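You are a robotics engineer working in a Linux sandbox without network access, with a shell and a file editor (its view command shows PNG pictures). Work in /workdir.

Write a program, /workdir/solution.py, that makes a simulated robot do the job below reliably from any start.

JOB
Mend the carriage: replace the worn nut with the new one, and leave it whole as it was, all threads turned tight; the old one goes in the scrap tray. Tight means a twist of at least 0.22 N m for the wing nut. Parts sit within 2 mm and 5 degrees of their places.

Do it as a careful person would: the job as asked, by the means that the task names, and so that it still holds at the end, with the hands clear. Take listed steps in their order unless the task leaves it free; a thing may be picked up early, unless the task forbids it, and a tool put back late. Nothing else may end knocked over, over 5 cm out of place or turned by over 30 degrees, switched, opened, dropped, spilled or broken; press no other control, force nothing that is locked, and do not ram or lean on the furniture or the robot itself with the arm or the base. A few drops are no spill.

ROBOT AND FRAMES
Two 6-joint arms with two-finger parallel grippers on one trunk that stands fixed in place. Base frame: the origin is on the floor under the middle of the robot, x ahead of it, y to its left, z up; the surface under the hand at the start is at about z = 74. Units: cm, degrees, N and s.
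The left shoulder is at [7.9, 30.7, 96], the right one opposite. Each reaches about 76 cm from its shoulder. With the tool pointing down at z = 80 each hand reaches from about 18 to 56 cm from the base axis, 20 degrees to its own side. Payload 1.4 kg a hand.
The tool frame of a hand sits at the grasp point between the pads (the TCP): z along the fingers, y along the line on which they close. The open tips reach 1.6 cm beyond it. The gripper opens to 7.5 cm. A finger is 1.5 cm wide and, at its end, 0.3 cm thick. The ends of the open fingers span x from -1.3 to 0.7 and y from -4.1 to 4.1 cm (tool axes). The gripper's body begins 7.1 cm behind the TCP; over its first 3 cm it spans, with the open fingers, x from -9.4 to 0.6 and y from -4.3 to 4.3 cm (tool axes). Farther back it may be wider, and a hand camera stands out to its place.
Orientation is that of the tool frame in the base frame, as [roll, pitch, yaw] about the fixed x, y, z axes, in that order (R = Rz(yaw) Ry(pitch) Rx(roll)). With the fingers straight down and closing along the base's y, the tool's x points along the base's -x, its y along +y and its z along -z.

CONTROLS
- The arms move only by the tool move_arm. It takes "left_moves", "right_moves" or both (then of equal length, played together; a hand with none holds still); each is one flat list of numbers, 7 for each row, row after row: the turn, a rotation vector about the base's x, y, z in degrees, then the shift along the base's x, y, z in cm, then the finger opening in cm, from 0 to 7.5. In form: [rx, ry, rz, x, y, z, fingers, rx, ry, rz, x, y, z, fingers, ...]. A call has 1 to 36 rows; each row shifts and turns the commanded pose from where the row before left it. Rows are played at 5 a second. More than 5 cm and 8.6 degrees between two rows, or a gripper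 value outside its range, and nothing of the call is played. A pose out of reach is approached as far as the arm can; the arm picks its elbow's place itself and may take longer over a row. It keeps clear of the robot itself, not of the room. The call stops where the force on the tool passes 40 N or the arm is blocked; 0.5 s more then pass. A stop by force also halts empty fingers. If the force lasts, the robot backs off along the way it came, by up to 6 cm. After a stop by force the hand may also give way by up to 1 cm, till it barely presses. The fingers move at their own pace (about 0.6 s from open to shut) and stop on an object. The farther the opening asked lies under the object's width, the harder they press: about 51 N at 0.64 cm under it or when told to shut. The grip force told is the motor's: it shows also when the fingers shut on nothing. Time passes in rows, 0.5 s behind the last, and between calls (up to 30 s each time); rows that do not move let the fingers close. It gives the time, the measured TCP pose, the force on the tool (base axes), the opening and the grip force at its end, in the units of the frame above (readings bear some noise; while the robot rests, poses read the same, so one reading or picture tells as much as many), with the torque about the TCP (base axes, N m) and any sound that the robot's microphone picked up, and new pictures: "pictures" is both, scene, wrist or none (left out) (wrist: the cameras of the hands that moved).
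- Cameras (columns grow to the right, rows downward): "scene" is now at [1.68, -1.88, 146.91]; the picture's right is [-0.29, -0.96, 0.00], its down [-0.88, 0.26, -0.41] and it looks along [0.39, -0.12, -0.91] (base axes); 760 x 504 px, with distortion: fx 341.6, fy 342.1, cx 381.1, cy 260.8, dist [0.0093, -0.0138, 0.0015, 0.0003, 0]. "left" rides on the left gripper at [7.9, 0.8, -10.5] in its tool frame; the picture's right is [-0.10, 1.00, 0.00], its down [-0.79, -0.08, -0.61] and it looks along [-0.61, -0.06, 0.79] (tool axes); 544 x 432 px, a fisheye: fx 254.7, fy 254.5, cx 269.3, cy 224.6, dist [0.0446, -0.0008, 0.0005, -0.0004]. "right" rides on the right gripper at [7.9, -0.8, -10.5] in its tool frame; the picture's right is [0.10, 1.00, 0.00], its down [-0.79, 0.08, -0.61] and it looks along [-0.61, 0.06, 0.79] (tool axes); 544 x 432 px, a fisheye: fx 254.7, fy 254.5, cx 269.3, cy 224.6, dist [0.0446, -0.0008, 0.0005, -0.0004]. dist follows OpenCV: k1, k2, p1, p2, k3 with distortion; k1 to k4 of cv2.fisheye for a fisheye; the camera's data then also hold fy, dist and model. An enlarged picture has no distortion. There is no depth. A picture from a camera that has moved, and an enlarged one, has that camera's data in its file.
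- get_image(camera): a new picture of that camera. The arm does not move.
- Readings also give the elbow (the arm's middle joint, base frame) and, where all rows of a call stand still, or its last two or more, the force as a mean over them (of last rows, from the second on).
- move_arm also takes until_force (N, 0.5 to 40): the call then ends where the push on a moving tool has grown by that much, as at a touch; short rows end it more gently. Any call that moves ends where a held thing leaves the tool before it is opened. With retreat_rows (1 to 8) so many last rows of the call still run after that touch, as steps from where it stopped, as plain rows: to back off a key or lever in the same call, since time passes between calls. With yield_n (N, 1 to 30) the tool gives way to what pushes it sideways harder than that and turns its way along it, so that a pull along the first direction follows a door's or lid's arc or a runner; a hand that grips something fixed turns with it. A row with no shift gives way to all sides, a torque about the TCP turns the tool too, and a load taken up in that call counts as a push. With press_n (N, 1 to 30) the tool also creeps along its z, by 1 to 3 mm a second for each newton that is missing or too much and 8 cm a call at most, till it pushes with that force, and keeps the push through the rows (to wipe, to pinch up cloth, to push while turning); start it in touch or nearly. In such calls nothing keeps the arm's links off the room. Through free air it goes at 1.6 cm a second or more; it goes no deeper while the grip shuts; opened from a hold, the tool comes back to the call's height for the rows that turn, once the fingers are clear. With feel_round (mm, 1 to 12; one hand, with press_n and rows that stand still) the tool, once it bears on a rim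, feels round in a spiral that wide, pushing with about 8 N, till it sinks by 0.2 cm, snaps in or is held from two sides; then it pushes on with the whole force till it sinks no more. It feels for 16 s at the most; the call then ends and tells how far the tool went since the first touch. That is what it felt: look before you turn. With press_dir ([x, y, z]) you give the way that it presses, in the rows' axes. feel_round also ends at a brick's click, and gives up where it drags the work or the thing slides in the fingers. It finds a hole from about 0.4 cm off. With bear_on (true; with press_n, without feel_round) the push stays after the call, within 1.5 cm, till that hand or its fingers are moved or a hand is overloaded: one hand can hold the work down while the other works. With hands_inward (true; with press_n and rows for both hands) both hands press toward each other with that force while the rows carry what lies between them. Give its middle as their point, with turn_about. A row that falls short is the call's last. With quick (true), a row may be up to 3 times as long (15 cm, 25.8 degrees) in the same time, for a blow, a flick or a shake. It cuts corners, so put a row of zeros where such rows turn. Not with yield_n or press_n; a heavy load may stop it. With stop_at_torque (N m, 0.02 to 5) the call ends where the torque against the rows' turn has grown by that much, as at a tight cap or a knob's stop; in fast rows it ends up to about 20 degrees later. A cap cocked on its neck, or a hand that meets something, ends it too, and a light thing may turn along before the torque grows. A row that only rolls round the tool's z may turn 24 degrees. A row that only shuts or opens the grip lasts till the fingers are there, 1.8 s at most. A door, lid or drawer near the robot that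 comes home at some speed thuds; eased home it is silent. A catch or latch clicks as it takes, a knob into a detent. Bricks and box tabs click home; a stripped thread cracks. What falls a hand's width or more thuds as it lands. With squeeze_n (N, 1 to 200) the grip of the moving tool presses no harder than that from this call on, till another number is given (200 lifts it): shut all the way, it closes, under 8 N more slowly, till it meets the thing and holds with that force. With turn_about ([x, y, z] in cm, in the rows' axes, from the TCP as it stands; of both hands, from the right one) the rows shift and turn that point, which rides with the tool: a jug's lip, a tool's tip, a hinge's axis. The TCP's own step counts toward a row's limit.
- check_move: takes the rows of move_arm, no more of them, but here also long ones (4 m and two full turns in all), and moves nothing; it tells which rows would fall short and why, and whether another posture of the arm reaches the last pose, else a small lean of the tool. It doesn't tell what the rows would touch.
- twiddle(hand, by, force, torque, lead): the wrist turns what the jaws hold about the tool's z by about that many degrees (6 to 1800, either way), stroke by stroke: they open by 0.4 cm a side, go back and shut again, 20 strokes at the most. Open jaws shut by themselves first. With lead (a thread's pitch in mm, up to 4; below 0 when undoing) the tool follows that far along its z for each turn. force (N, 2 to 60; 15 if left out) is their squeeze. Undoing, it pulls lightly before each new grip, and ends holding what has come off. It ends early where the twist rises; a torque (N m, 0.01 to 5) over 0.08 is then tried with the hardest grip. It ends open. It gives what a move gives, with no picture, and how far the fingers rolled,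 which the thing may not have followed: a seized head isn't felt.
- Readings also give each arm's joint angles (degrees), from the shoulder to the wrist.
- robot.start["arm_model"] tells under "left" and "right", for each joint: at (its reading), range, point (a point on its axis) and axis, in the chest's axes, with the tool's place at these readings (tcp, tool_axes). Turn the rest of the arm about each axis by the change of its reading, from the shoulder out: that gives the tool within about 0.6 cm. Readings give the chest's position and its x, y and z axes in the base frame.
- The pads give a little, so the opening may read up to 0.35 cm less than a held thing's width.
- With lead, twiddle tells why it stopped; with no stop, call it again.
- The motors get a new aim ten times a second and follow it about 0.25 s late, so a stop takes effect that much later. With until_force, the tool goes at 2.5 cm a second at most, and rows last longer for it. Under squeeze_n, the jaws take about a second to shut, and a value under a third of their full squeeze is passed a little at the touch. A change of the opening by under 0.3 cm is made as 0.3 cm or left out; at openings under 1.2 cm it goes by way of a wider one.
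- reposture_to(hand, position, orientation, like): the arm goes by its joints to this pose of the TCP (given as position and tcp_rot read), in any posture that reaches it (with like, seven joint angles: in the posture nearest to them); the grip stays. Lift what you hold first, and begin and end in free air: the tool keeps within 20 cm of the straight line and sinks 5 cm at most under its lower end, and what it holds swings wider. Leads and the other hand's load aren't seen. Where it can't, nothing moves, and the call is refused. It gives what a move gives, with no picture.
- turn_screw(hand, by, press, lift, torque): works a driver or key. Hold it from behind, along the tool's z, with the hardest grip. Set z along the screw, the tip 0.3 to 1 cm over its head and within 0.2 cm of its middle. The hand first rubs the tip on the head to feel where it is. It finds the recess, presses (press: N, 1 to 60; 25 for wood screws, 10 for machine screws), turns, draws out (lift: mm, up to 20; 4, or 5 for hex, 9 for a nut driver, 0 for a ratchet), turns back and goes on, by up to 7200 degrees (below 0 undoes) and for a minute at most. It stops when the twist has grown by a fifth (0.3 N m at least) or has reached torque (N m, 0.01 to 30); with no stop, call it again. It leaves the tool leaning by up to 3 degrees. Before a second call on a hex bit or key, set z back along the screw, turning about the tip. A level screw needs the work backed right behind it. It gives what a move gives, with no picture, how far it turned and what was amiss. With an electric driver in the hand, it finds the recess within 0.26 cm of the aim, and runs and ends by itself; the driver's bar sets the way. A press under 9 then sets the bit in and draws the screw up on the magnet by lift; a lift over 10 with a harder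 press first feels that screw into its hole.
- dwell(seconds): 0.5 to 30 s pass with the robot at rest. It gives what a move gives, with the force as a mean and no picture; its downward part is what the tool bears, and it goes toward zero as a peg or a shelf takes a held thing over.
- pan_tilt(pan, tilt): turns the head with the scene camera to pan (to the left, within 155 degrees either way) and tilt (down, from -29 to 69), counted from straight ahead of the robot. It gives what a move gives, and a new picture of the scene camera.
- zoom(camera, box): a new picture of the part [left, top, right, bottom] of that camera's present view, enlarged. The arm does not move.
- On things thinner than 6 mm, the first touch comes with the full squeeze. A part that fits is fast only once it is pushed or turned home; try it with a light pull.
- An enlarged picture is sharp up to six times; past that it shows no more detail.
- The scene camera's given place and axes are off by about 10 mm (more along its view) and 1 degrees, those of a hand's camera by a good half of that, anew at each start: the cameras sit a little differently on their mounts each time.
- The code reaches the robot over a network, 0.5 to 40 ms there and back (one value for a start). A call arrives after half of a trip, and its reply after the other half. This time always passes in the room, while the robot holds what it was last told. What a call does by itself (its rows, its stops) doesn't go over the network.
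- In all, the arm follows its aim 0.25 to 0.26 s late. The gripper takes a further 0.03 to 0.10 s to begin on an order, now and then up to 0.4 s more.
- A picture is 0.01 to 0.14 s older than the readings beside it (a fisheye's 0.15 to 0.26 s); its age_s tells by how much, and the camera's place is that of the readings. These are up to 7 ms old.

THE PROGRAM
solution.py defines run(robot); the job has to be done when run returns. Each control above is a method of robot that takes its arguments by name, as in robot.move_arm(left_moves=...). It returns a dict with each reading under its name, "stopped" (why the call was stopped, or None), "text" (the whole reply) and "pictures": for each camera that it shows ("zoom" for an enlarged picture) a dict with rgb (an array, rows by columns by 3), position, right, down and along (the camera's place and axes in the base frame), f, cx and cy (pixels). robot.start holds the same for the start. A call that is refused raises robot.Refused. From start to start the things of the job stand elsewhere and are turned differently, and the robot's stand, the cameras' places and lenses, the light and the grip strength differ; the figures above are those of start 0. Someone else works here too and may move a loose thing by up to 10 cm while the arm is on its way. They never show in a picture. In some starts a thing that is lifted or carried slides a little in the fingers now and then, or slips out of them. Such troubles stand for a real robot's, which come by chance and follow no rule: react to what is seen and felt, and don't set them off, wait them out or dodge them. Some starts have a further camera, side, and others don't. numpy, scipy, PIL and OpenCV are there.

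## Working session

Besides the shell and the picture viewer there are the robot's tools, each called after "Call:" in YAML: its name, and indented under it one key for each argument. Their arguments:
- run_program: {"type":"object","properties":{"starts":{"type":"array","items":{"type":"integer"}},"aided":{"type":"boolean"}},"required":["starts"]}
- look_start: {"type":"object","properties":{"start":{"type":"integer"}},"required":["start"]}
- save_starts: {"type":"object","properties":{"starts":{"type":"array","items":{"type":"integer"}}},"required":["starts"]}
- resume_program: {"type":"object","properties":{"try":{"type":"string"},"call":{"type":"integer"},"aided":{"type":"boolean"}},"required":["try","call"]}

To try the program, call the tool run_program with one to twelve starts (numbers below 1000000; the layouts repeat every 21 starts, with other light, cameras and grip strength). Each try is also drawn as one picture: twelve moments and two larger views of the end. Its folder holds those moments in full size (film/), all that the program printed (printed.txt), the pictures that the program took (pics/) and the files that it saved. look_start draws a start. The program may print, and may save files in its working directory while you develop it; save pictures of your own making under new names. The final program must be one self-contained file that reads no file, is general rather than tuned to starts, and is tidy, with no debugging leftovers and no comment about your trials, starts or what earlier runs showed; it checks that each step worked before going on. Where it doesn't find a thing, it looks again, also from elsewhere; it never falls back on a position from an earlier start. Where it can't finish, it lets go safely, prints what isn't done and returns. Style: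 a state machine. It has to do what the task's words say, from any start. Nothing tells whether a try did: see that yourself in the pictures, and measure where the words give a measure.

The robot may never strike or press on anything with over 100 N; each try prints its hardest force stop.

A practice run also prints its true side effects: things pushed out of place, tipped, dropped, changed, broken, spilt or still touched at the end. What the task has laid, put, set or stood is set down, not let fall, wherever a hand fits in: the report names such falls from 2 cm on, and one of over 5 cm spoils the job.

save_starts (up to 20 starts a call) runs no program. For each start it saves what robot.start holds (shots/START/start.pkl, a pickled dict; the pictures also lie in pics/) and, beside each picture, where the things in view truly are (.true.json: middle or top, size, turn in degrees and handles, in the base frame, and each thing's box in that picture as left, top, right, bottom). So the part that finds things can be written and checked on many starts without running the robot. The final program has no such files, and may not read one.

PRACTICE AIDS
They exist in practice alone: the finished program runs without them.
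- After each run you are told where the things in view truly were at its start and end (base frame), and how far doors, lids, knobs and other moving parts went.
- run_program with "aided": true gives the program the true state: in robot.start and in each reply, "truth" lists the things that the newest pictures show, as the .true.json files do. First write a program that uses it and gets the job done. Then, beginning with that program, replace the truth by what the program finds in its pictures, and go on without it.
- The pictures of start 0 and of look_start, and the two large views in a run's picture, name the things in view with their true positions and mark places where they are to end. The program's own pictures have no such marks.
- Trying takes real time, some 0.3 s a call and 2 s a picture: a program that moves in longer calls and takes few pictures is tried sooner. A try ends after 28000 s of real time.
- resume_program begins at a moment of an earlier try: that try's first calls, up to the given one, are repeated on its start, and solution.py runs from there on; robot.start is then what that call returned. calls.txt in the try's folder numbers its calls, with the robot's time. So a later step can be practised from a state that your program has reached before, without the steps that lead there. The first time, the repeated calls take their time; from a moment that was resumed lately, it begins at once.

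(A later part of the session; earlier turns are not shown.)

```bash
cd /workdir/dev; grep -v "^  File\|^    [a-fh-su-z~]\|^     \|^Trace\|^$\|^<run\|stops so far" ../runs/022_start13/detail.txt | sed -n '/STATE scrap_worn/,/STATE put_on_plate/p;/call 778/,$p' | cut -c1-190
```

```text
STATE scrap_worn_nut call 277 t 459.5 cpu 19
PLAN worn nut (2.8, 'right', 12, 38, '[ 48.92 -35.35  74.4 ] h-47.2 t0.0')
scrap_worn_nut: the right arm was stopped: out of reach
  at call 281 t 470.4
  [284] r carriage 301 0.99 off [0.06 0.22 0.02 0.23 0.35 0.1 ]
STATE scrap_worn_nut call 284 t 473.2 cpu 19
PLAN worn nut (3.44, 'right', 18, 38, '[ 48.92 -35.35  74.4 ] h-47.2 t0.0')
  [288] r worn nut 60 0.98 [-0.04  0.03  3.28] h-0.1 t0.3  [([48.5, 2.0, 79.2], -90.0, 0)]
  [291] r worn nut 59 0.92 [-0.05  0.04  3.22] h-0.2 t0.3  [([48.5, 2.0, 79.2], -90.0, 0)]
  [301] r worn nut 42 0.95 [-0.47 -0.32  4.91] h-0.2 t1.1 held, slid [-0.28  0.04 -0.   -0.04 -0.08  0.2 ] [([48.1, 1.8, 80.6], -90.0, 1)]
  [304] r scrap tray 88 0.85 [  2.81 -36.82   0.1 ] h176.7 t0.1  [([51.0, -34.0, 75.4], -93.0, 0)]
  [305] r worn nut 45 1.00 [  2.3  -35.71   5.11] h-44.9 t1.4 held, slid [-0.17 -0.09  0.   -0.02 -0.04  0.03] [([50.8, -33.1, 80.9], -135.0, 2)]
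  [310] r worn nut 34 0.77 [  3.02 -36.71   0.58] h-44.1 t0.7 held, slid [ 0.56 -0.21  0.01  0.07  0.09 -0.04] [([51.5, -34.1, 76.4], -134.0, 1)]
  [313] r worn nut 60 0.97 [  3.15 -36.79   0.53] h-44.8 t0.4  [([51.5, -34.2, 76.4], -134.0, 0)]
STATE seat_new_nut call 313 t 506.6 cpu 21
PLAN new nut (3.18, 'left', 12, 22, '[47.7   1.21 77.2 ] h-2.2 t0.0')
  [318] l new nut 102 0.97 [10.19 32.78  0.01] h83.6 t0.4  [([58.5, 35.0, 76.0], -6.0, 0)]
  [320] l new nut 101 0.95 [10.19 32.72 -0.  ] h83.6 t0.1  [([58.5, 35.0, 76.0], -6.0, 0)]
  [331] l new nut 69 0.99 [10.22 32.72  1.18] h83.4 t0.6 held, slid [-0.26 -0.38 -0.11 -0.01  0.05  0.04] [([58.5, 34.9, 77.0], -6.0, 0)]
  [333] l carriage 260 1.00 off [-0.5  -0.18 -0.57  0.13 -0.37  0.03]
  [335] l new nut 68 0.99 [0.19 0.63 5.68] h0.8 t1.5 held, slid [-0.02 -0.08 -0.05  0.   -0.    0.  ] [([48.8, 2.4, 81.5], -89.0, 2)]
  [338] l new nut 67 0.96 [-0.06  0.    4.08] h-0.8 t0.4 held, slid [ 0.07 -0.03 -0.23 -0.    0.01  0.01] [([48.4, 1.9, 80.0], -90.0, 1)]
  [344] l new nut 66 0.96 [-0.12 -0.15  4.13] h-0.3 t0.3 held, slid [-0.07  0.06 -0.12 -0.   -0.01 -0.  ] [([48.4, 1.8, 80.0], -90.0, 0)]
  [350] l new nut 65 0.94 [-0.08 -0.17  4.1 ] h-0.3 t0.2 held, slid [ 0.01  0.05 -0.24 -0.    0.   -0.  ] [([48.4, 1.8, 80.0], -90.0, 0)]
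  [350] INSERT new nut [-0.17 -0.04 -0.26 -0.08 -0.17  0.9 ] lag [-0.41 -0.01  0.94] F [4.9, -4.0, 1.2] [([48.4, 1.8, 80.0], -90.0, 0)]
  [355] l new nut 65 0.94 [ 0.13 -0.24  4.09] h0.0 t0.9 held, slid [ 0.02 -0.1   0.44  0.    0.    0.  ] [([48.6, 1.7, 80.0], -90.0, 1)]
  [355] INSERT new nut [-0.73 -0.5   0.04  0.13 -0.24  0.89] lag [-0.14 -0.2   1.45] F [1.5, -0.7, 2.2] [([48.6, 1.7, 80.0], -90.0, 1)]
  [360] l new nut 68 0.97 [ 0.11 -0.19  4.07] h0.1 t1.3 held, slid [ 0.05 -0.02  0.06  0.    0.01 -0.  ] [([48.6, 1.8, 80.0], -90.0, 1)]
  [360] INSERT new nut [-1.01 -0.82  0.14  0.11 -0.19  0.87] lag [-0.09 -0.31  2.  ] F [-6.5, 3.2, 1.9] [([48.6, 1.8, 80.0], -90.0, 1)]
  [364] l new nut 68 0.97 [ 0.1  -0.17  4.07] h0.2 t1.1 held, slid [-0.05  0.02  0.15  0.   -0.01 -0.  ] [([48.6, 1.8, 80.0], -90.0, 1)]
  [364] INSERT new nut [-1.   -0.52  0.2   0.1  -0.17  0.87] lag [-0.04 -0.35  2.3 ] F [-0.7, -0.1, 3.8] [([48.6, 1.8, 80.0], -90.0, 1)]
  [372] l new nut 65 0.94 [-0.05  0.06  4.41] h-0.2 t0.3 held, slid [-0.08  0.03 -0.45 -0.   -0.01  0.  ] [([48.5, 2.1, 80.2], -90.0, 0)]
  [374] l new nut 65 0.94 [-0.04  0.14  4.3 ] h-0.2 t0.2 held, slid [-0.    0.06 -0.13 -0.   -0.   -0.  ] [([48.5, 2.1, 80.2], -90.0, 0)]
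  [377] l new nut 65 0.94 [0.01 0.08 4.54] h0.2 t0.3 held, slid [ 0.02 -0.05  0.23  0.   -0.   -0.  ] [([48.5, 2.0, 80.4], -89.0, 0)]
  [382] l new nut 66 0.94 [0.11 0.15 4.25] h0.6 t0.4 held, slid [ 0.01 -0.07  0.29  0.    0.01  0.01] [([48.6, 2.1, 80.1], -89.0, 0)]
  [388] l new nut 67 0.96 [0.18 0.09 4.1 ] h0.5 t0.6 held, slid [ 0.02 -0.05  0.06  0.    0.    0.  ] [([48.7, 2.0, 80.0], -89.0, 0)]
  [388] INSERT new nut [ 0.14 -0.54  0.5   0.18  0.09  0.9 ] lag [-0.03  0.42  1.  ] F [0.4, 0.8, 1.1] [([48.7, 2.0, 80.0], -89.0, 0)]
  [393] l new nut 66 0.94 [ 0.29 -0.07  4.07] h0.2 t1.3 held, slid [ 0.02  0.07  0.   -0.   -0.   -0.01] [([48.7, 1.9, 80.0], -90.0, 1)]
  [393] INSERT new nut [-0.22 -1.31  0.25  0.29 -0.07  0.87] lag [0.25 0.25 1.54] F [1.2, -0.4, 2.0] [([48.7, 1.9, 80.0], -90.0, 1)]
  [398] l new nut 67 0.96 [ 0.35 -0.07  4.05] h0.2 t1.7 held, slid [ 0.01  0.01  0.05  0.   -0.   -0.  ] [([48.8, 1.9, 79.9], -90.0, 2)]
  [398] INSERT new nut [-0.24 -1.67  0.17  0.35 -0.07  0.85] lag [0.5  0.18 2.1 ] F [1.2, -0.3, 3.5] [([48.8, 1.9, 79.9], -90.0, 2)]
  [403] l new nut 66 0.94 [ 0.39 -0.05  4.04] h0.1 t2.1 held, slid [-0.01  0.01  0.17  0.   -0.   -0.  ] [([48.8, 1.9, 79.9], -90.0, 2)]
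  [403] INSERT new nut [-0.3  -2.07  0.1   0.39 -0.05  0.84] lag [0.73 0.18 2.63] F [1.9, -0.2, 5.2] [([48.8, 1.9, 79.9], -90.0, 2)]
  [413] l new nut 67 0.97 [ 0.2  -0.07  4.92] h-0.2 t1.6 held, slid [-0.06 -0.01 -0.42 -0.   -0.01  0.  ] [([48.6, 1.9, 80.7], -90.0, 1)]
  [415] l new nut 67 0.97 [ 0.15 -0.08  4.8 ] h-0.3 t1.5 held, slid [ 0.01  0.03 -0.07 -0.   -0.   -0.  ] [([48.6, 1.9, 80.7], -90.0, 1)]
  [418] l new nut 65 0.93 [ 0.01 -0.24  4.76] h-0.0 t0.5 held, slid [ 0.03 -0.04  0.36  0.    0.    0.  ] [([48.4, 1.7, 80.6], -90.0, 0)]
  [425] l new nut 66 0.96 [-0.09  0.01  4.17] h-0.6 t0.4 held, slid [-0.03  0.02 -0.58 -0.01  0.    0.01] [([48.4, 2.0, 80.0], -90.0, 1)]
  [437] l new nut 69 1.00 [ 0.05 -0.02  3.27] h0.7 t0.2 held, slid [-0.05  0.01  0.67  0.   -0.01 -0.01] [([48.5, 1.9, 79.2], -89.0, 0)]
  [437] INSERT new nut [-0.23 -0.07  0.71  0.05 -0.02  0.07] lag [-0.32  0.35  1.04] F [-2.7, 1.8, 0.3] [([48.5, 1.9, 79.2], -89.0, 0)]
  [441] l new nut 62 0.95 [-0.   -0.02  3.05] h6.0 t0.2  [([48.5, 1.9, 79.2], -89.0, 0)]
seat_new_nut: the new nut does not sit in its place
  at call 441 t 635.9
STATE seat_new_nut call 444 t 639.1 cpu 25
PLAN new nut (2.4, 'left', 12, -30, '[47.7   1.21 77.2 ] h-2.2 t0.0')
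  [448] l new nut 97 0.91 [ 0.05 -0.05  3.19] h0.9 t0.1  [([48.5, 1.9, 79.2], -89.0, 0)]
  [451] l new nut 96 0.89 [ 0.03 -0.05  3.21] h0.4 t0.1  [([48.5, 1.9, 79.2], -89.0, 0)]
  [459] l new nut 70 0.97 [-0.36  0.2   4.55] h0.3 t0.6 held, slid [-0.16 -0.14 -0.05 -0.05  0.03  0.05] [([48.3, 2.2, 80.5], -90.0, 1)]
  [464] l new nut 65 0.90 [-0.06  0.09  5.43] h0.1 t0.2 held, slid [-0.07  0.05 -0.19 -0.01 -0.    0.  ] [([48.5, 2.0, 81.3], -90.0, 0)]
  [467] l new nut 66 0.92 [ 0.13 -0.12  5.01] h-0.0 t0.4 held, slid [ 0.05 -0.02  0.17  0.    0.   -0.  ] [([48.7, 1.8, 80.9], -90.0, 0)]
  [473] l new nut 69 0.96 [-0.04 -0.03  4.18] h-0.1 t0.1 held, slid [ 0.01  0.01 -0.09  0.    0.   -0.  ] [([48.5, 1.9, 80.1], -90.0, 0)]
  [485] l new nut 69 0.96 [-0.01 -0.06  3.27] h-0.0 t0.2 held, slid [-0.13  0.06  0.08 -0.   -0.01 -0.  ] [([48.5, 1.9, 79.2], -90.0, 0)]
  [485] INSERT new nut [-0.17  0.11 -0.03 -0.01 -0.06  0.07] lag [-0.3   0.42  1.23] F [2.5, -0.8, 3.4] [([48.5, 1.9, 79.2], -90.0, 0)]
  [489] l new nut 99 0.92 [ 0.04 -0.09  3.16] h0.2 t0.2  [([48.5, 1.9, 79.2], -90.0, 0)]
STATE put_on_plate call 489 t 680.0 cpu 28
STATE put_on_wing_nuts call 778 t 1035.9 cpu 38
WINDOW left 18 -120.0 60.0
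  [783] l wing nut 101 0.96 [0.  6.4 5.6] h167.5 t0.3  [([48.5, 8.4, 80.6], -103.0, 0)]
  [786] l wing nut 104 0.97 [-0.01  6.38  5.61] h167.8 t0.9  [([48.5, 8.4, 80.6], -103.0, 0)]
    grip yaw -14 tips w 3.72 h 0.806 sag -1.15 t 1047.0
  [791] l carriage 49 0.61 off [ 0.06 -0.32  0.2  -0.01  0.05 -0.07]
  [792] l wing nut 99 0.92 [0.01 6.38 5.37] h62.0 t1.1  [([48.5, 8.4, 80.6], 153.0, 0)]
    grip yaw 60 tips w 3.72 h 0.567 sag -1.03 t 1057.9
  [798] l wing nut 59 0.57 [0.01 6.4  5.35] h56.6 t1.5  [([48.5, 8.4, 80.5], -27.0, 0)]
  [801] l carriage 65 0.80 off [-0.56 -0.21 -0.33 -0.02 -0.01  0.12]
  [801] l wing nut 52 0.48 [0.   6.4  5.27] h53.2 t0.5  [([48.5, 8.4, 80.5], -27.0, 0)]
  [804] l carriage 65 0.80 off [-0.57  0.02 -0.3  -0.04 -0.01  0.08]
  [804] l wing nut 51 0.47 [0.01 6.4  5.26] h52.6 t0.5  [([48.5, 8.4, 80.5], -27.0, 0)]
put_on_wing_nuts: a wing nut is not seen on its stud
    Turner(self, wing).do_up()
  at call 806 t 1070.8
STATE put_on_wing_nuts call 809 t 1073.7 cpu 41
STATE put_on_wing_nuts call 809 t 1073.7 cpu 41
WINDOW left 18 -120.0 60.0
  [814] l wing nut 80 0.84 [0.   6.4  5.49] h63.0 t0.8  [([48.5, 8.4, 80.5], -27.0, 0)]
  [817] l carriage 65 0.81 off [-0.24 -0.1  -0.29 -0.13 -0.01 -0.06]
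  [817] l wing nut 55 0.51 [0.01 6.4  5.23] h53.3 t0.7  [([48.5, 8.4, 80.5], -27.0, 0)]
  [820] l wing nut 52 0.48 [0.01 6.4  5.24] h52.9 t0.5  [([48.5, 8.4, 80.5], -27.0, 0)]
  [823] l carriage 66 0.81 off [-0.52 -0.   -0.33 -0.05 -0.02  0.09]
  [823] l wing nut 53 0.53 [0.01 6.4  5.28] h54.3 t1.1  [([48.5, 8.4, 80.5], -27.0, 0)]
put_on_wing_nuts: a wing nut is not seen on its stud
    Turner(self, wing).do_up()
  at call 825 t 1088.6
elf, wing).do_up()
During handling of the above exception, another exception occurred:
    try: _run(r)
SystemError: stop
```

```bash
cd /workdir/dev; wc -l *.py; cat p1_geom.py
```

```text
    11 build.py
    56 core.py
    72 dbg.py
    18 e1.py
    39 e10.py
     9 e11.py
    14 e2.py
     9 e3.py
    20 e4.py
    22 e5.py
    30 e6.py
    26 e7.py
    22 e8.py
    21 e9.py
     4 ed.py
    26 exp.py
   116 fit0.py
     8 g1.py
    23 g2.py
    32 g3.py
    37 g4.py
    27 g5.py
    21 g6.py
    14 g7.py
    40 lib.py
    12 m1.py
    17 m2.py
    11 mont.py
   163 p1_geom.py
   229 p2_vision.py
   131 p3_models.py
   170 p4_arm.py
   263 p5_bench.py
   303 p6_job.py
   261 p7_states.py
    11 reach.py
    14 rec.py
     7 t1.py
    18 t2.py
    10 t3.py
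    25 t4.py
    11 t5.py
     4 t6.py
    18 t7.py
    10 tail.py
    18 v1.py
    30 v2.py
     9 v3.py
     6 v4.py
    12 v5.py
    17 v6.py
    69 v7.py
    16 v8.py
    22 vis0.py
     6 x1.py
     1 x2.py
  2611 total
import copy
from dataclasses import dataclass, replace
from functools import partial
from itertools import product

import cv2
import numpy as np
from scipy.ndimage import gaussian_filter1d, maximum_filter1d
from scipy.spatial import ConvexHull

inv = np.linalg.inv
norm = np.linalg.norm


# ---------------------------------------------------------------- poses (cm, degrees)

def rot(vector):
    return cv2.Rodrigues(np.radians(np.asarray(vector, float)))[0]


def rotvec(R):
    return np.degrees(cv2.Rodrigues(np.ascontiguousarray(R[:3, :3]))[0].ravel())


def pose(p=(0, 0, 0), R=None):
    M = np.eye(4)
    M[:3, 3] = p
    if R is not None:
        M[:3, :3] = R
    return M


def shift(x=0., y=0., z=0.):
    return pose((x, y, z))


def turn(x=0., y=0., z=0.):
    return pose(R=rot((x, y, z)))


def twist(v):
    """Pose from a rotation vector and a shift."""
    return pose(v[3:6], rot(v[:3]))


def untwist(M):
    return np.r_[rotvec(M), M[:3, 3]]


def step_to(A, B):
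    """The turn and the shift, in base axes, that take A to B."""
    return np.r_[rotvec(B @ inv(A)), B[:3, 3] - A[:3, 3]]


def stepped(A, step):
    return pose(A[:3, 3] + step[3:], rot(step[:3]) @ A[:3, :3])


def carry(M, points):
    return np.asarray(points, float) @ M[:3, :3].T + M[:3, 3]


def heading(M):
    return np.degrees(np.arctan2(M[1, 0] - M[0, 1], M[0, 0] + M[1, 1]))


def tilt(M):
    return np.degrees(np.arccos(np.clip(M[2, 2], -1, 1)))


def wrap(angle, period=360.):
    return (angle + period / 2) % period - period / 2


def blend(A, B, u):
    return stepped(A, u * step_to(A, B))


def spread(*sigmas):
    return np.diag(np.square(sigmas, dtype=float))


def lattice(step, x, y, z=0.):
    """Points in a box about the origin, with these half sizes."""
    return np.array(list(product(*(step * np.arange(-round(h / step), round(h / step) + 1) for h in (x, y, z)))))


def sweep(limit, step):
    """Values up to the limit on either side of zero, the smallest first."""
    return sorted(np.arange(-limit, limit + step / 2, step), key=abs)


def tool_at(p, yaw=0., lean=0.):
    """Tool pose with the fingers down, leaning away from the hand's camera."""
    return pose(p) @ turn(z=yaw) @ turn(y=180 - lean)


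def yaw_of(H):
    return np.degrees(np.arctan2(-H[0, 1], H[1, 1]))


def flat(M, z):
    """The upright pose at height z that is nearest to M."""
    return shift(M[0, 3], M[1, 3], z) @ turn(z=heading(M))


def spin(H, angle):
    """H turned about the vertical through its own origin."""
    return pose(H[:3, 3], rot((0, 0, angle)) @ H[:3, :3])


def between(A, B, step=4., swing=7.5):
    """Tool poses from A to B; the yaw never passes behind the wrist."""
    a, b = yaw_of(A), yaw_of(B)
    A, B = spin(A, -a), spin(B, -b)
    count = int(max(norm(B[:3, 3] - A[:3, 3]) / step, np.hypot(b - a, norm(rotvec(B @ inv(A)))) / swing)) + 1
    return [spin(blend(A, B, u), a + u * (b - a)) for u in np.arange(1, count + 1) / count]


class Chain:
    """Kinematics of one arm."""
    MOVING = [0, 1, 3, 4, 5, 6]
    STRAIGHT_ELBOW = 15.

    def __init__(self, model, chest):
        self.points = np.array(model['point'])[self.MOVING] + chest
        axes = np.array(model['axis'])[self.MOVING]
        self.axes = axes / norm(axes, axis=1)[:, None]
        self.home = np.array(model['at'])[self.MOVING]
        self.low, self.high = np.array(model['range'])[self.MOVING].T
        self.low[2] = self.STRAIGHT_ELBOW
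        self.tool = pose(np.array(model['tcp']) + chest, rot(rotvec(np.array(model['tool_axes']).T)))

    def forward(self, q):
        """Tool pose, and its Jacobian (turn, then shift, per degree) in the base frame."""
        R, t = np.eye(3), np.zeros(3)
        axes, points = np.empty((6, 3)), np.empty((6, 3))
        for j in range(6):
            axes[j], points[j] = R @ self.axes[j], R @ self.points[j] + t
            Q = rot(self.axes[j] * (q[j] - self.home[j]))
            t = t + R @ (self.points[j] - Q @ self.points[j])
            R = R @ Q
        H = pose(t, R) @ self.tool
        return H, np.r_[axes.T, np.radians(np.cross(axes, H[:3, 3] - points)).T]

    def inverse(self, H, q, offset=0.):
        """Joint readings near q that give H, and how far they miss it."""
        scale = np.array([.35, .35, .35, 1, 1, 1])
        q = np.array(q, float)
        for _ in range(30):
            now, J = self.forward(q + offset)
            miss = scale * np.r_[rotvec(H @ inv(now)), H[:3, 3] - now[:3, 3]]
            if norm(miss) < 2e-3:
                break
            J = J * scale[:, None]
            for _ in range(2):
                step = np.linalg.solve(J.T @ J + 2e-4 * np.eye(6), J.T @ miss)
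                J = J * ~(((q <= self.low) & (step < 0)) | ((q >= self.high) & (step > 0)))
            moved = np.clip(q + step * 20 / max(20, np.abs(step).max()), self.low, self.high)
            if np.abs(moved - q).max() < 5e-3:
                break
            q = moved
        return q, norm(miss)
```

```bash
cd /workdir/dev; cat p4_arm.py
```

```text
# ---------------------------------------------------------------- one arm

class Setback(Exception):
    """A step did not work as it should."""


class Arm:
    """An arm, its camera, and a Kalman filter for how far the true hand is from the read one.

    The filter's state is: joint offsets, joint play, a twist of the base and a twist of the tool.
    """
    SPREAD = np.r_[1.5, 2, 2.5, 2.5, 2.5, 3, .25, .4, .5, .5, .5, .4, .3, .3, 4, 4, 4, 1, .6, .6, .6, .15, .1, .2]

    def __init__(self, robot, side):
        start = robot.start
        self.robot, self.side = robot, side
        self.sign = 1 if side == 'left' else -1
        self.chain = Chain(start['arm_model'][side], np.array(start['chest position']))
        self.state = np.zeros(24)
        self.cov = np.diag(self.SPREAD ** 2)
        self.q = self.chain.home
        self.read(start)
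        self.aim, self.opening = self.reading, min(self.width, 7.5)
        picture = start['pictures'][side]
        self.lens = View(picture)
        axes = rot(rotvec(np.c_[picture['right'], picture['down'], picture['along']]))
        self.mount = inv(self.reading) @ pose(picture['position'], axes)
        self.mount_doubt = spread(.7, .7, .7, .8, .8, .8)
        self.load, self.resting, self.sightings, self.calibrations = None, False, 0, 0

    def read(self, reply):
        key = self.side + '_'
        roll, pitch, yaw = reply[key + 'tcp_rot']
        self.reading = pose(reply[key + 'position']) @ turn(z=yaw) @ turn(y=pitch) @ turn(x=roll)
        q = self.chain.inverse(self.reading, np.array(reply[key + 'joint angles'])[Chain.MOVING])[0]
        kept = np.exp(-np.abs(q - self.q).max() / 60)
        fade = np.r_[np.ones(6), np.full(6, kept), np.ones(12)]
        self.state = self.state * fade
        self.cov = self.cov * np.outer(fade, fade) + np.diag((1 - fade ** 2) * self.SPREAD ** 2)
        self.q, self.width, self.torque = q, reply[key + 'grip_width'], np.array(reply[key + 'torque'])
        self.hand = self.predict(self.state)
        self.reply = reply  # DEV

    def predict(self, x):
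        return twist(x[12:18]) @ self.chain.forward(self.q + x[:6] + x[6:12])[0] @ twist(x[18:])

    @property
    def camera(self):
        return self.hand @ self.mount

    def learn(self, known, match, loose=False):
        """Take in a sighting of a thing at a known pose; of a loose thing, only its height and tilt count."""
        free = 100. if loose else 0.
        noise = inv(match.information + 1e-3 * np.eye(6)) + spread(.1, .1, .1, .01, .01, .01)
        noise += spread(loose * .5, loose * .5, free, free, free, loose * .08)

        def error(x):
            return untwist(inv(match.M) @ inv(self.predict(x) @ self.mount) @ known)

        x = self.state
        for _ in range(2):
            e = error(x)
            J = np.stack([error(x + 1e-2 * d) - e for d in np.eye(24)], 1) * 1e2
            gain = self.cov @ J.T @ inv(J @ self.cov @ J.T + noise)
            x = self.state - gain @ (e + J @ (self.state - x))
        self.state, self.cov = x, self.cov - gain @ J @ self.cov
        self.hand = self.predict(x)
        self.sightings += not loose

    def joints_for(self, H, near):
        x = self.state
        return self.chain.inverse(inv(twist(x[12:18])) @ H @ inv(twist(x[18:])), near, x[:6] + x[6:12])

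    def slack(self, H, near):
        """Joint readings for H, and the degrees that they keep from their limits; negative out of reach."""
        q, miss = self.joints_for(H, near)
        return q, -miss if miss > .02 else min((q - self.chain.low).min(), (self.chain.high - q).min())

    def send(self, rows, **options):
        moves = [float(v) for row in rows for v in row]
        reply = self.robot.move_arm(**{self.side + '_moves': moves}, pictures='none', **options)
        self.read(reply)
        for row in rows:
            self.aim = stepped(self.aim, row[:6])
        self.opening, self.resting = rows[-1][6], False
        if reply['stopped'] or 'out of reach' in reply['text']:
            self.aim = self.reading
            raise Setback(f"the {self.side} arm was stopped: {reply['stopped'] or 'out of reach'}")

    @property
    def lag(self):
        """How far friction and load keep the hand from its commanded pose."""
        return step_to(self.aim, self.reading)

    def follow(self, poses, lag, opening=None, step=4.8, swing=8.4, **options):
        """Move through true poses, allowing for this lag."""
        opening = self.opening if opening is None else opening
        rows, q, at = [], self.q, self.aim
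        for H in poses:
            q = self.joints_for(H, q)[0]
            goal = self.chain.forward(self.chain.inverse(stepped(self.chain.forward(q)[0], -lag), q)[0])[0]
            change = step_to(at, goal)
            count = int(max(norm(change[:3]) / swing, norm(change[3:]) / step)) + 1
            rows += [np.r_[change / count, opening]] * count
            at = goal
        for i in range(0, len(rows), 36):
            self.send(rows[i:i + 36], **options)

    def glide(self, goal):
        """A short move that starts and ends gently, so that the soft arm does not swing."""
        count = 4 + int(1.3 * norm(self.miss(goal)[3:]))
        eased = np.sin(np.linspace(0, np.pi / 2, count + 1)[1:]) ** 2
        self.follow([blend(self.hand, goal, u) for u in eased], self.lag)

    def nudge(self, *changes):
        """One small turn and shift of the commanded pose for each row."""
        self.follow([stepped(self.hand, change) for change in np.cumsum(changes, axis=0)], self.lag)

    def lift(self, height):
        self.glide(shift(z=height) @ self.hand)

    def grip(self, opening, **options):
        self.send([np.r_[np.zeros(6), opening]], **options)

    def miss(self, H):
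        return step_to(self.hand, H)

    def settle(self, H, across=.1, up=.12, tries=6):
        """Work the joints' friction out of the hand's pose."""
        for _ in range(tries):
            miss = self.miss(H)
            if norm(miss[3:5]) < across and abs(miss[5]) < up and norm(miss[:3]) < 8 * across:
                return
            self.nudge(*[np.clip(miss * [.7, .7, .7, .8, .8, 1], -1, 1) / 4] * 4)

    def creep(self, H, step, give):
        """Go straight up or down to H, steering against drift, until the hand is held back by `give` cm."""
        way, steered, held = np.sign(self.miss(H)[5]), np.zeros(5), 0.
        for _ in range(40):
            miss = self.miss(H)
            if way * miss[5] < .05 or held > give:
                return
            steer = np.clip(steered + np.clip(.6 * miss[:5], -step, step), -.7 * give, .7 * give) - steered
            stride = np.clip(way * miss[5], step / 2, step)
            self.nudge(*[np.r_[steer, way * stride] / 3] * 3)
            steered, held = steered + steer, max(0, held + stride - 2 * way * (miss[5] - self.miss(H)[5]))

    def zoom(self, points, margin=15):
        """An enlarged picture of the given true points."""
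        uv = self.lens.project(carry(inv(self.camera), points))
        low, high = np.clip([uv.min(0) - margin, uv.max(0) + margin], 0, self.lens.size)
        half = np.clip((high - low).max() / 2, 50, 170)
        middle = np.clip((low + high) / 2, half, self.lens.size - half)
        box = [int(v) for v in np.r_[middle - half, middle + half]]
        return View(self.robot.zoom(camera=self.side, box=box)['pictures']['zoom'])

    def look(self):
        return View(self.robot.get_image(camera=self.side)['pictures'][self.side])

    def calibrate(self):
        """Find where the camera truly sits from its picture of the fingers."""
        edges = finger_edges(self.width)
        view, guess = self.zoom(carry(self.hand, edges[:, :3]), 35), inv(self.mount)
        for start in scan(view, [guess], lattice(.15, 1.5, 1.5, 2.4), lambda eye: edges, 4):
            match = fit(view, guess, lambda eye: edges, self.mount_doubt, (8, 5, 3, 3), start=start)
            if match.share > .7:
                self.mount, self.mount_doubt = inv(match.M), inv(inv(self.mount_doubt) + match.information)
                self.calibrations += 1
```

```bash
cd /workdir/dev; cat p5_bench.py
```

```text
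# ---------------------------------------------------------------- the things on the table

TABLE = 74.
TRUNK = 18.         # the robot's own body reaches this far forward
CELL = .25
GRID = np.stack(np.meshgrid(np.arange(TRUNK, 80, CELL), np.arange(-62, 56, CELL), indexing='ij'), -1)
UPRIGHT = spread(1.5, 1.5, 5, .5, .5, .5)
ANYHOW = spread(6, 6, 6, .5, .5, .5)
ON_STUD = spread(1.5, 1.5, 10, .02, .02, .3)


def on_grid(layer, points):
    index = np.round((points[..., :2] - GRID[0, 0]) / CELL).astype(int)
    return layer[tuple(np.moveaxis(np.clip(index, 0, np.array(layer.shape) - 1), -1, 0))]


def chart(view, camera, height):
    """Blueness and lightness of a level plane as the picture shows it, the table's being 1."""
    X = carry(inv(camera), np.dstack([GRID, np.full(GRID.shape[:2], TABLE + height)]))
    red, green, blue = np.moveaxis(view.colours(view.project(X)), -1, 0)
    seen = view.shows(X) & (red + green + blue > 30) & (norm(X, axis=-1) < 3 * (camera[2, 3] - TABLE))
    blueness = (blue - red) / (blue + red + 1)
    table = seen & (blueness > .12)
    if not table.any():
        raise Setback('the table is not in view')
    return [np.where(seen, layer / np.median(layer[table]), np.nan) for layer in (blueness, green)]


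def patches(mask, low, high):
    """Connected parts of a chart's mask whose area lies between low and high."""
    count, labels, stats, _ = cv2.connectedComponentsWithStats(mask.astype(np.uint8))
    return [labels == i for i in range(1, count) if low < stats[i, cv2.CC_STAT_AREA] * CELL ** 2 < high]


class Thing:
    """A thing rests at a pose, rides in a hand at an offset, or is lost."""

    def __init__(self, name, shape):
        self.name, self.shape = name, shape
        self.rest, self.holder, self.offset, self.lost = None, None, None, True

    @property
    def pose(self):
        return self.holder.hand @ self.offset if self.holder else self.rest

    def lay(self, M):
        if self.holder:
            self.holder.load = None
        self.rest, self.holder, self.lost = M, None, False

    def ride(self, arm):
        """The closing fingers have centred the thing and squared it to their pads."""
        offset = inv(arm.hand) @ self.pose
        middle, square = carry(offset, (0, 0, self.shape.grip_height)), np.zeros(3)
        if self.shape.grip_yaw is not None:
            across = (offset @ turn(z=self.shape.grip_yaw))[:3, 1]
            square = np.degrees(np.cross(across * np.sign(across[1]), (0, 1, 0)))
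        self.offset = pose(middle * (1, 0, 1)) @ turn(*square) @ pose(-middle) @ offset
        self.holder, arm.load = arm, self

    def corners(self, margin=0.):
        a, b, height = self.shape.size
        return np.array(list(product((-a - margin, a + margin), (-b - margin, 0, b + margin), (0, height))))

    def grasp(self, M, yaw, lean):
        """The tool's pose for a grip on this thing standing at M."""
        height = self.shape.grip_height + .5 * np.sin(np.radians(lean))
        return tool_at(carry(M, (0, 0, height)), yaw, lean) @ shift(-.1, 0, -1.6)

    @property
    def opening(self):
        return self.shape.grip_width + 1.6


class Bench:
    """What the hands' cameras have shown of the table and the things on it."""

    def __init__(self):
        self.carriage, self.tray = Thing('carriage', WHOLE_CARRIAGE), Thing('scrap tray', TRAY)
        self.plate = Thing('keeper plate', PLATE)
        self.worn, self.new = Thing('worn nut', WORN_NUT), Thing('new nut', NEW_NUT)
        self.wings = [Thing('wing nut', WING_NUT) for _ in STUDS]
        self.things = [self.carriage, self.tray, self.plate, self.worn, self.new, *self.wings]
        self.free = np.zeros(GRID.shape[:2], bool)
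        self.white = self.free.copy()
        self.leaflet = np.zeros(self.free.shape)

    def seat(self, thing):
        """Where a part belongs on the carriage."""
        if thing in self.wings:
            return self.carriage.pose @ shift(0, STUDS[self.wings.index(thing)], WING_SEAT)
        return self.carriage.pose @ shift(z=PLATE_SEAT if thing is self.plate else NUT_SEAT)

    def height(self, thing):
        return thing.pose[2, 3] - self.seat(thing)[2, 3]

    def is_over_seat(self, thing, within=1.):
        return not thing.lost and norm((thing.pose - self.seat(thing))[:2, 3]) < within

    def is_seated(self, thing):
        if not self.is_over_seat(thing, .2):
            return False
        turned = wrap(heading(thing.pose) - heading(self.seat(thing)), 180)
        return self.height(thing) < .25 and tilt(thing.pose) < 3 and abs(turned) < 4

    def others(self, thing):
        return [other for other in self.things if other is not thing and not other.lost]

    def heights(self, points, margin, but=None):
        """How high the things reach under these points."""
        top = np.where(points[..., 0] < TRUNK, 25, on_grid(self.leaflet, points)) + TABLE
        for thing in self.others(but):
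            if not thing.holder:
                X = carry(inv(flat(thing.pose, 0)), points)
                for S in thing.shape.solids:
                    inside = (X @ S[:-2, :3].T + S[:-2, 3]).max(-1) < margin
                    top = np.maximum(top, inside * (thing.pose[2, 3] - S[-2, 3]))
        return top

    def map(self, arm, view):
        """Note the bare table, and the leaflet as a slope that rises from its front edge."""
        blueness, lightness = chart(view, arm.camera, 0)
        self.free |= blueness > .75
        self.white |= (np.abs(blueness) < .5) & (lightness > 1.4) & (GRID[..., 0] > 30)
        outline = np.zeros(self.free.shape, np.uint8)
        for patch in patches(self.white & ~self.free, 25, np.inf):
            cv2.fillConvexPoly(outline, cv2.convexHull(cv2.findNonZero(patch.astype(np.uint8))), 1)
        outline = cv2.dilate(outline & ~self.free, cv2.getStructuringElement(cv2.MORPH_ELLIPSE, (15, 15)))
        self.leaflet = outline * np.minimum(2 + 2.75 * CELL * np.cumsum(outline, axis=0), 27)

    def sight(self, arm, thing, guesses, offsets, doubt, view=None):
        """Fit the thing's edges near one of the guessed poses, moved by one of the offsets."""
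        doffsets = offsets  # DEV
        step = max(np.diff(np.unique(offsets)).max(initial=0), .05)
        if view is None:
            reach = np.abs(offsets).max()
            view = arm.zoom(np.vstack([carry(M, thing.corners(reach)) for M in guesses]), 10)
        to_camera = inv(arm.camera)
        blockers = placed(hand_solids(arm.width), inv(arm.mount))
        for other in self.others(thing):
            blockers += placed(other.shape.solids, to_camera @ other.pose)
        gap = float(np.clip(.7 * step * view.f[0] / norm((to_camera @ guesses[0])[:3, 3]), 2, 8))
        model, offsets = thing.shape.edges, offsets @ to_camera[:3, :3].T
        best = fit(view, to_camera @ guesses[0], model, doubt, (10, 6, 4, 3, 3), blockers)
        starts = [to_camera @ M for M in guesses]
        for _ in range(1 + (thing is self.new)):
            if best.share > .92 and best.count >= 50:
                break
            for M in scan(view, starts, offsets, model, gap, blockers, keep=3):
                match = fit(view, M, model, doubt, (round(3 * gap) + 2, round(1.5 * gap) + 2, 4, 3, 3), blockers)
                best = max(best, match, key=lambda match: match.count * match.share)
            starts, offsets = [best.M @ turn(z=angle) for angle in sweep(90, 6)], lattice(.05, .05, .05, .05)
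        dsight(self, arm, thing, guesses, doffsets, doubt, view, best)  # DEV
        return best if best.share > .72 and best.count >= 30 else None

    def see_carriage(self, arm, view=None):
        """Correct the arm's filter by the carriage, if enough of it is in view."""
        C = self.carriage.pose
        X = carry(inv(arm.camera) @ C, self.carriage.corners())
        shown = arm.lens.shows(X).sum()
        eye = (inv(C) @ arm.camera)[:3, 3]
        if shown < 4 or norm(eye) > 48 or eye[2] < WING_SEAT + .35 * norm(eye[:2]):
            return False
        match = self.sight(arm, self.carriage, [C], lattice(.2, .8, .8), UPRIGHT, view)
        if shown >= 8 and not (match and match.share > .8):
            guesses = [C @ shift(z=z) @ turn(z=angle) for z in (0, -1, 1) for angle in (0, -4, 4)]
            match = self.sight(arm, self.carriage, guesses, lattice(.4, 3.2, 3.2), spread(3, 3, 5, 1, 1, 1))
            match = match if match and match.count > 80 else None
        elif match and norm((arm.camera @ match.M - C)[:3, 3]) > 1.5:
            match = None
        if match:
            arm.learn(C, match)
        return bool(match)

    def cover(self, covered):
        """Count the plate's outline among the carriage's edges while it lies on its seat."""
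        self.carriage.shape = BARE_CARRIAGE
        if covered:
            plate = flat(inv(self.carriage.pose) @ self.plate.pose, PLATE_SEAT)
            self.carriage.shape = replace(BARE_CARRIAGE, edges=partial(whole_carriage_edges, plate=plate))

    def accept_standing(self, arm, thing, match, z):
        """Take a match for the thing standing upright at height z, if it is one."""
        if not match or tilt(arm.camera @ match.M) > 6 or abs((arm.camera @ match.M)[2, 3] - z) > 1.2:
            return False
        arm.learn(flat(arm.camera @ match.M, z), match, loose=True)
        thing.lay(flat(arm.camera @ match.M, z))
        return True

    def see_standing(self, arm, thing):
        guesses = [thing.pose @ turn(z=angle) for angle in sweep(8, 8)]
        match = self.sight(arm, thing, guesses, lattice(.1, 1, 1), UPRIGHT)
        return self.accept_standing(arm, thing, match, thing.pose[2, 3])

    def see_near_seat(self, arm, thing, rise):
        """Measure a part that lies on the carriage, up to rise over its seat."""
        low = flat(thing.pose, self.seat(thing)[2, 3] + rise / 2)
        match = self.sight(arm, thing, [low @ turn(z=angle) for angle in sweep(5, 5)],
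                           lattice(.1, .3, .3, rise / 2), UPRIGHT)
        if match:
            thing.lay(arm.camera @ match.M)
        return bool(match)

    def see_on_stud(self, arm, wing):
        """Measure a wing nut's angle and height on its stud."""
        seat = self.seat(wing)
        view = arm.zoom(carry(seat, lattice(4, 4, 4)), 25)
        self.see_carriage(arm, view)
        guesses = [seat @ shift(z=.4) @ turn(z=angle) for angle in range(0, 180, 6)]
        match = self.sight(arm, wing, guesses, lattice(.08, 0, 0, .56), ON_STUD, view)
        if match:
            wing.lay(arm.camera @ match.M)
        return bool(match)

    def see_held(self, arm):
        """Measure how the load sits in the fingers."""
        thing, grip = arm.load, arm.hand @ shift(z=1.2)
        for turns, reach in ((sweep(12, 4), .6), (sweep(40, 5), 1.2)):
            guesses = [grip @ turn(y=angle) @ inv(grip) @ thing.pose for angle in turns]
            match = self.sight(arm, thing, guesses, lattice(.1, reach, 0, reach) @ arm.hand[:3, :3].T, ANYHOW)
            if match:
                thing.offset = arm.mount @ match.M
                return True
        return False

    def candidates(self, arm, thing, view):
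        """Places of the patches of colour that may be this thing."""
        shape = thing.shape
        mask = chart(view, arm.camera, WING_SEAT if thing is self.carriage else shape.size[2] / 2)[0] < shape.tint
        places = [np.r_[GRID[patch].mean(0), TABLE] for patch in patches(mask, shape.area / 4, shape.area * 2.5)]
        if thing is not self.carriage:
            places = [p for p in places if self.heights(p, .3, thing) < TABLE + 1]
        last = arm.hand if thing.pose is None else thing.pose
        return sorted(places, key=lambda p: norm(p - last[:3, 3]))[:4]

    def spot(self, arm, thing, view):
        """Search a wide picture for a loose thing on the table."""
        step, reach = (.4, 3.2) if thing.shape.area > 50 else (.15, 1.5)
        for place in self.candidates(arm, thing, view):
            guesses = [pose(place) @ turn(z=angle) for angle in range(0, 180, 10)]
            match = self.sight(arm, thing, guesses, lattice(step, reach, reach), UPRIGHT)
            if self.accept_standing(arm, thing, match, TABLE):
                return True
        return False

    def spot_carriage(self, arm, view):
        """Search a wide picture for the carriage while the camera's pose is still rough."""
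        eye = arm.camera[:3, 3]
        for place in self.candidates(arm, self.carriage, view):
            guesses = [pose(eye + scale * (place - eye)) @ turn(z=angle)
                       for scale in (1, .9, 1.1) for angle in range(-90, 90, 6)]
            match = self.sight(arm, self.carriage, guesses, lattice(.6, 4.2, 4.2), spread(4, 4, 5, 3, 3, 3))
            if match and match.count > 80 and tilt(arm.camera @ match.M) < 12:
                if self.carriage.lost:
                    self.carriage.lay(flat(arm.camera @ match.M, TABLE))
                    for part in (self.plate, self.worn, *self.wings):
                        part.lay(self.seat(part))
                flip = round(heading(inv(self.carriage.pose) @ arm.camera @ match.M) / 180) * 180
                arm.learn(self.carriage.pose @ turn(z=flip), match)
                return True
        return False
```

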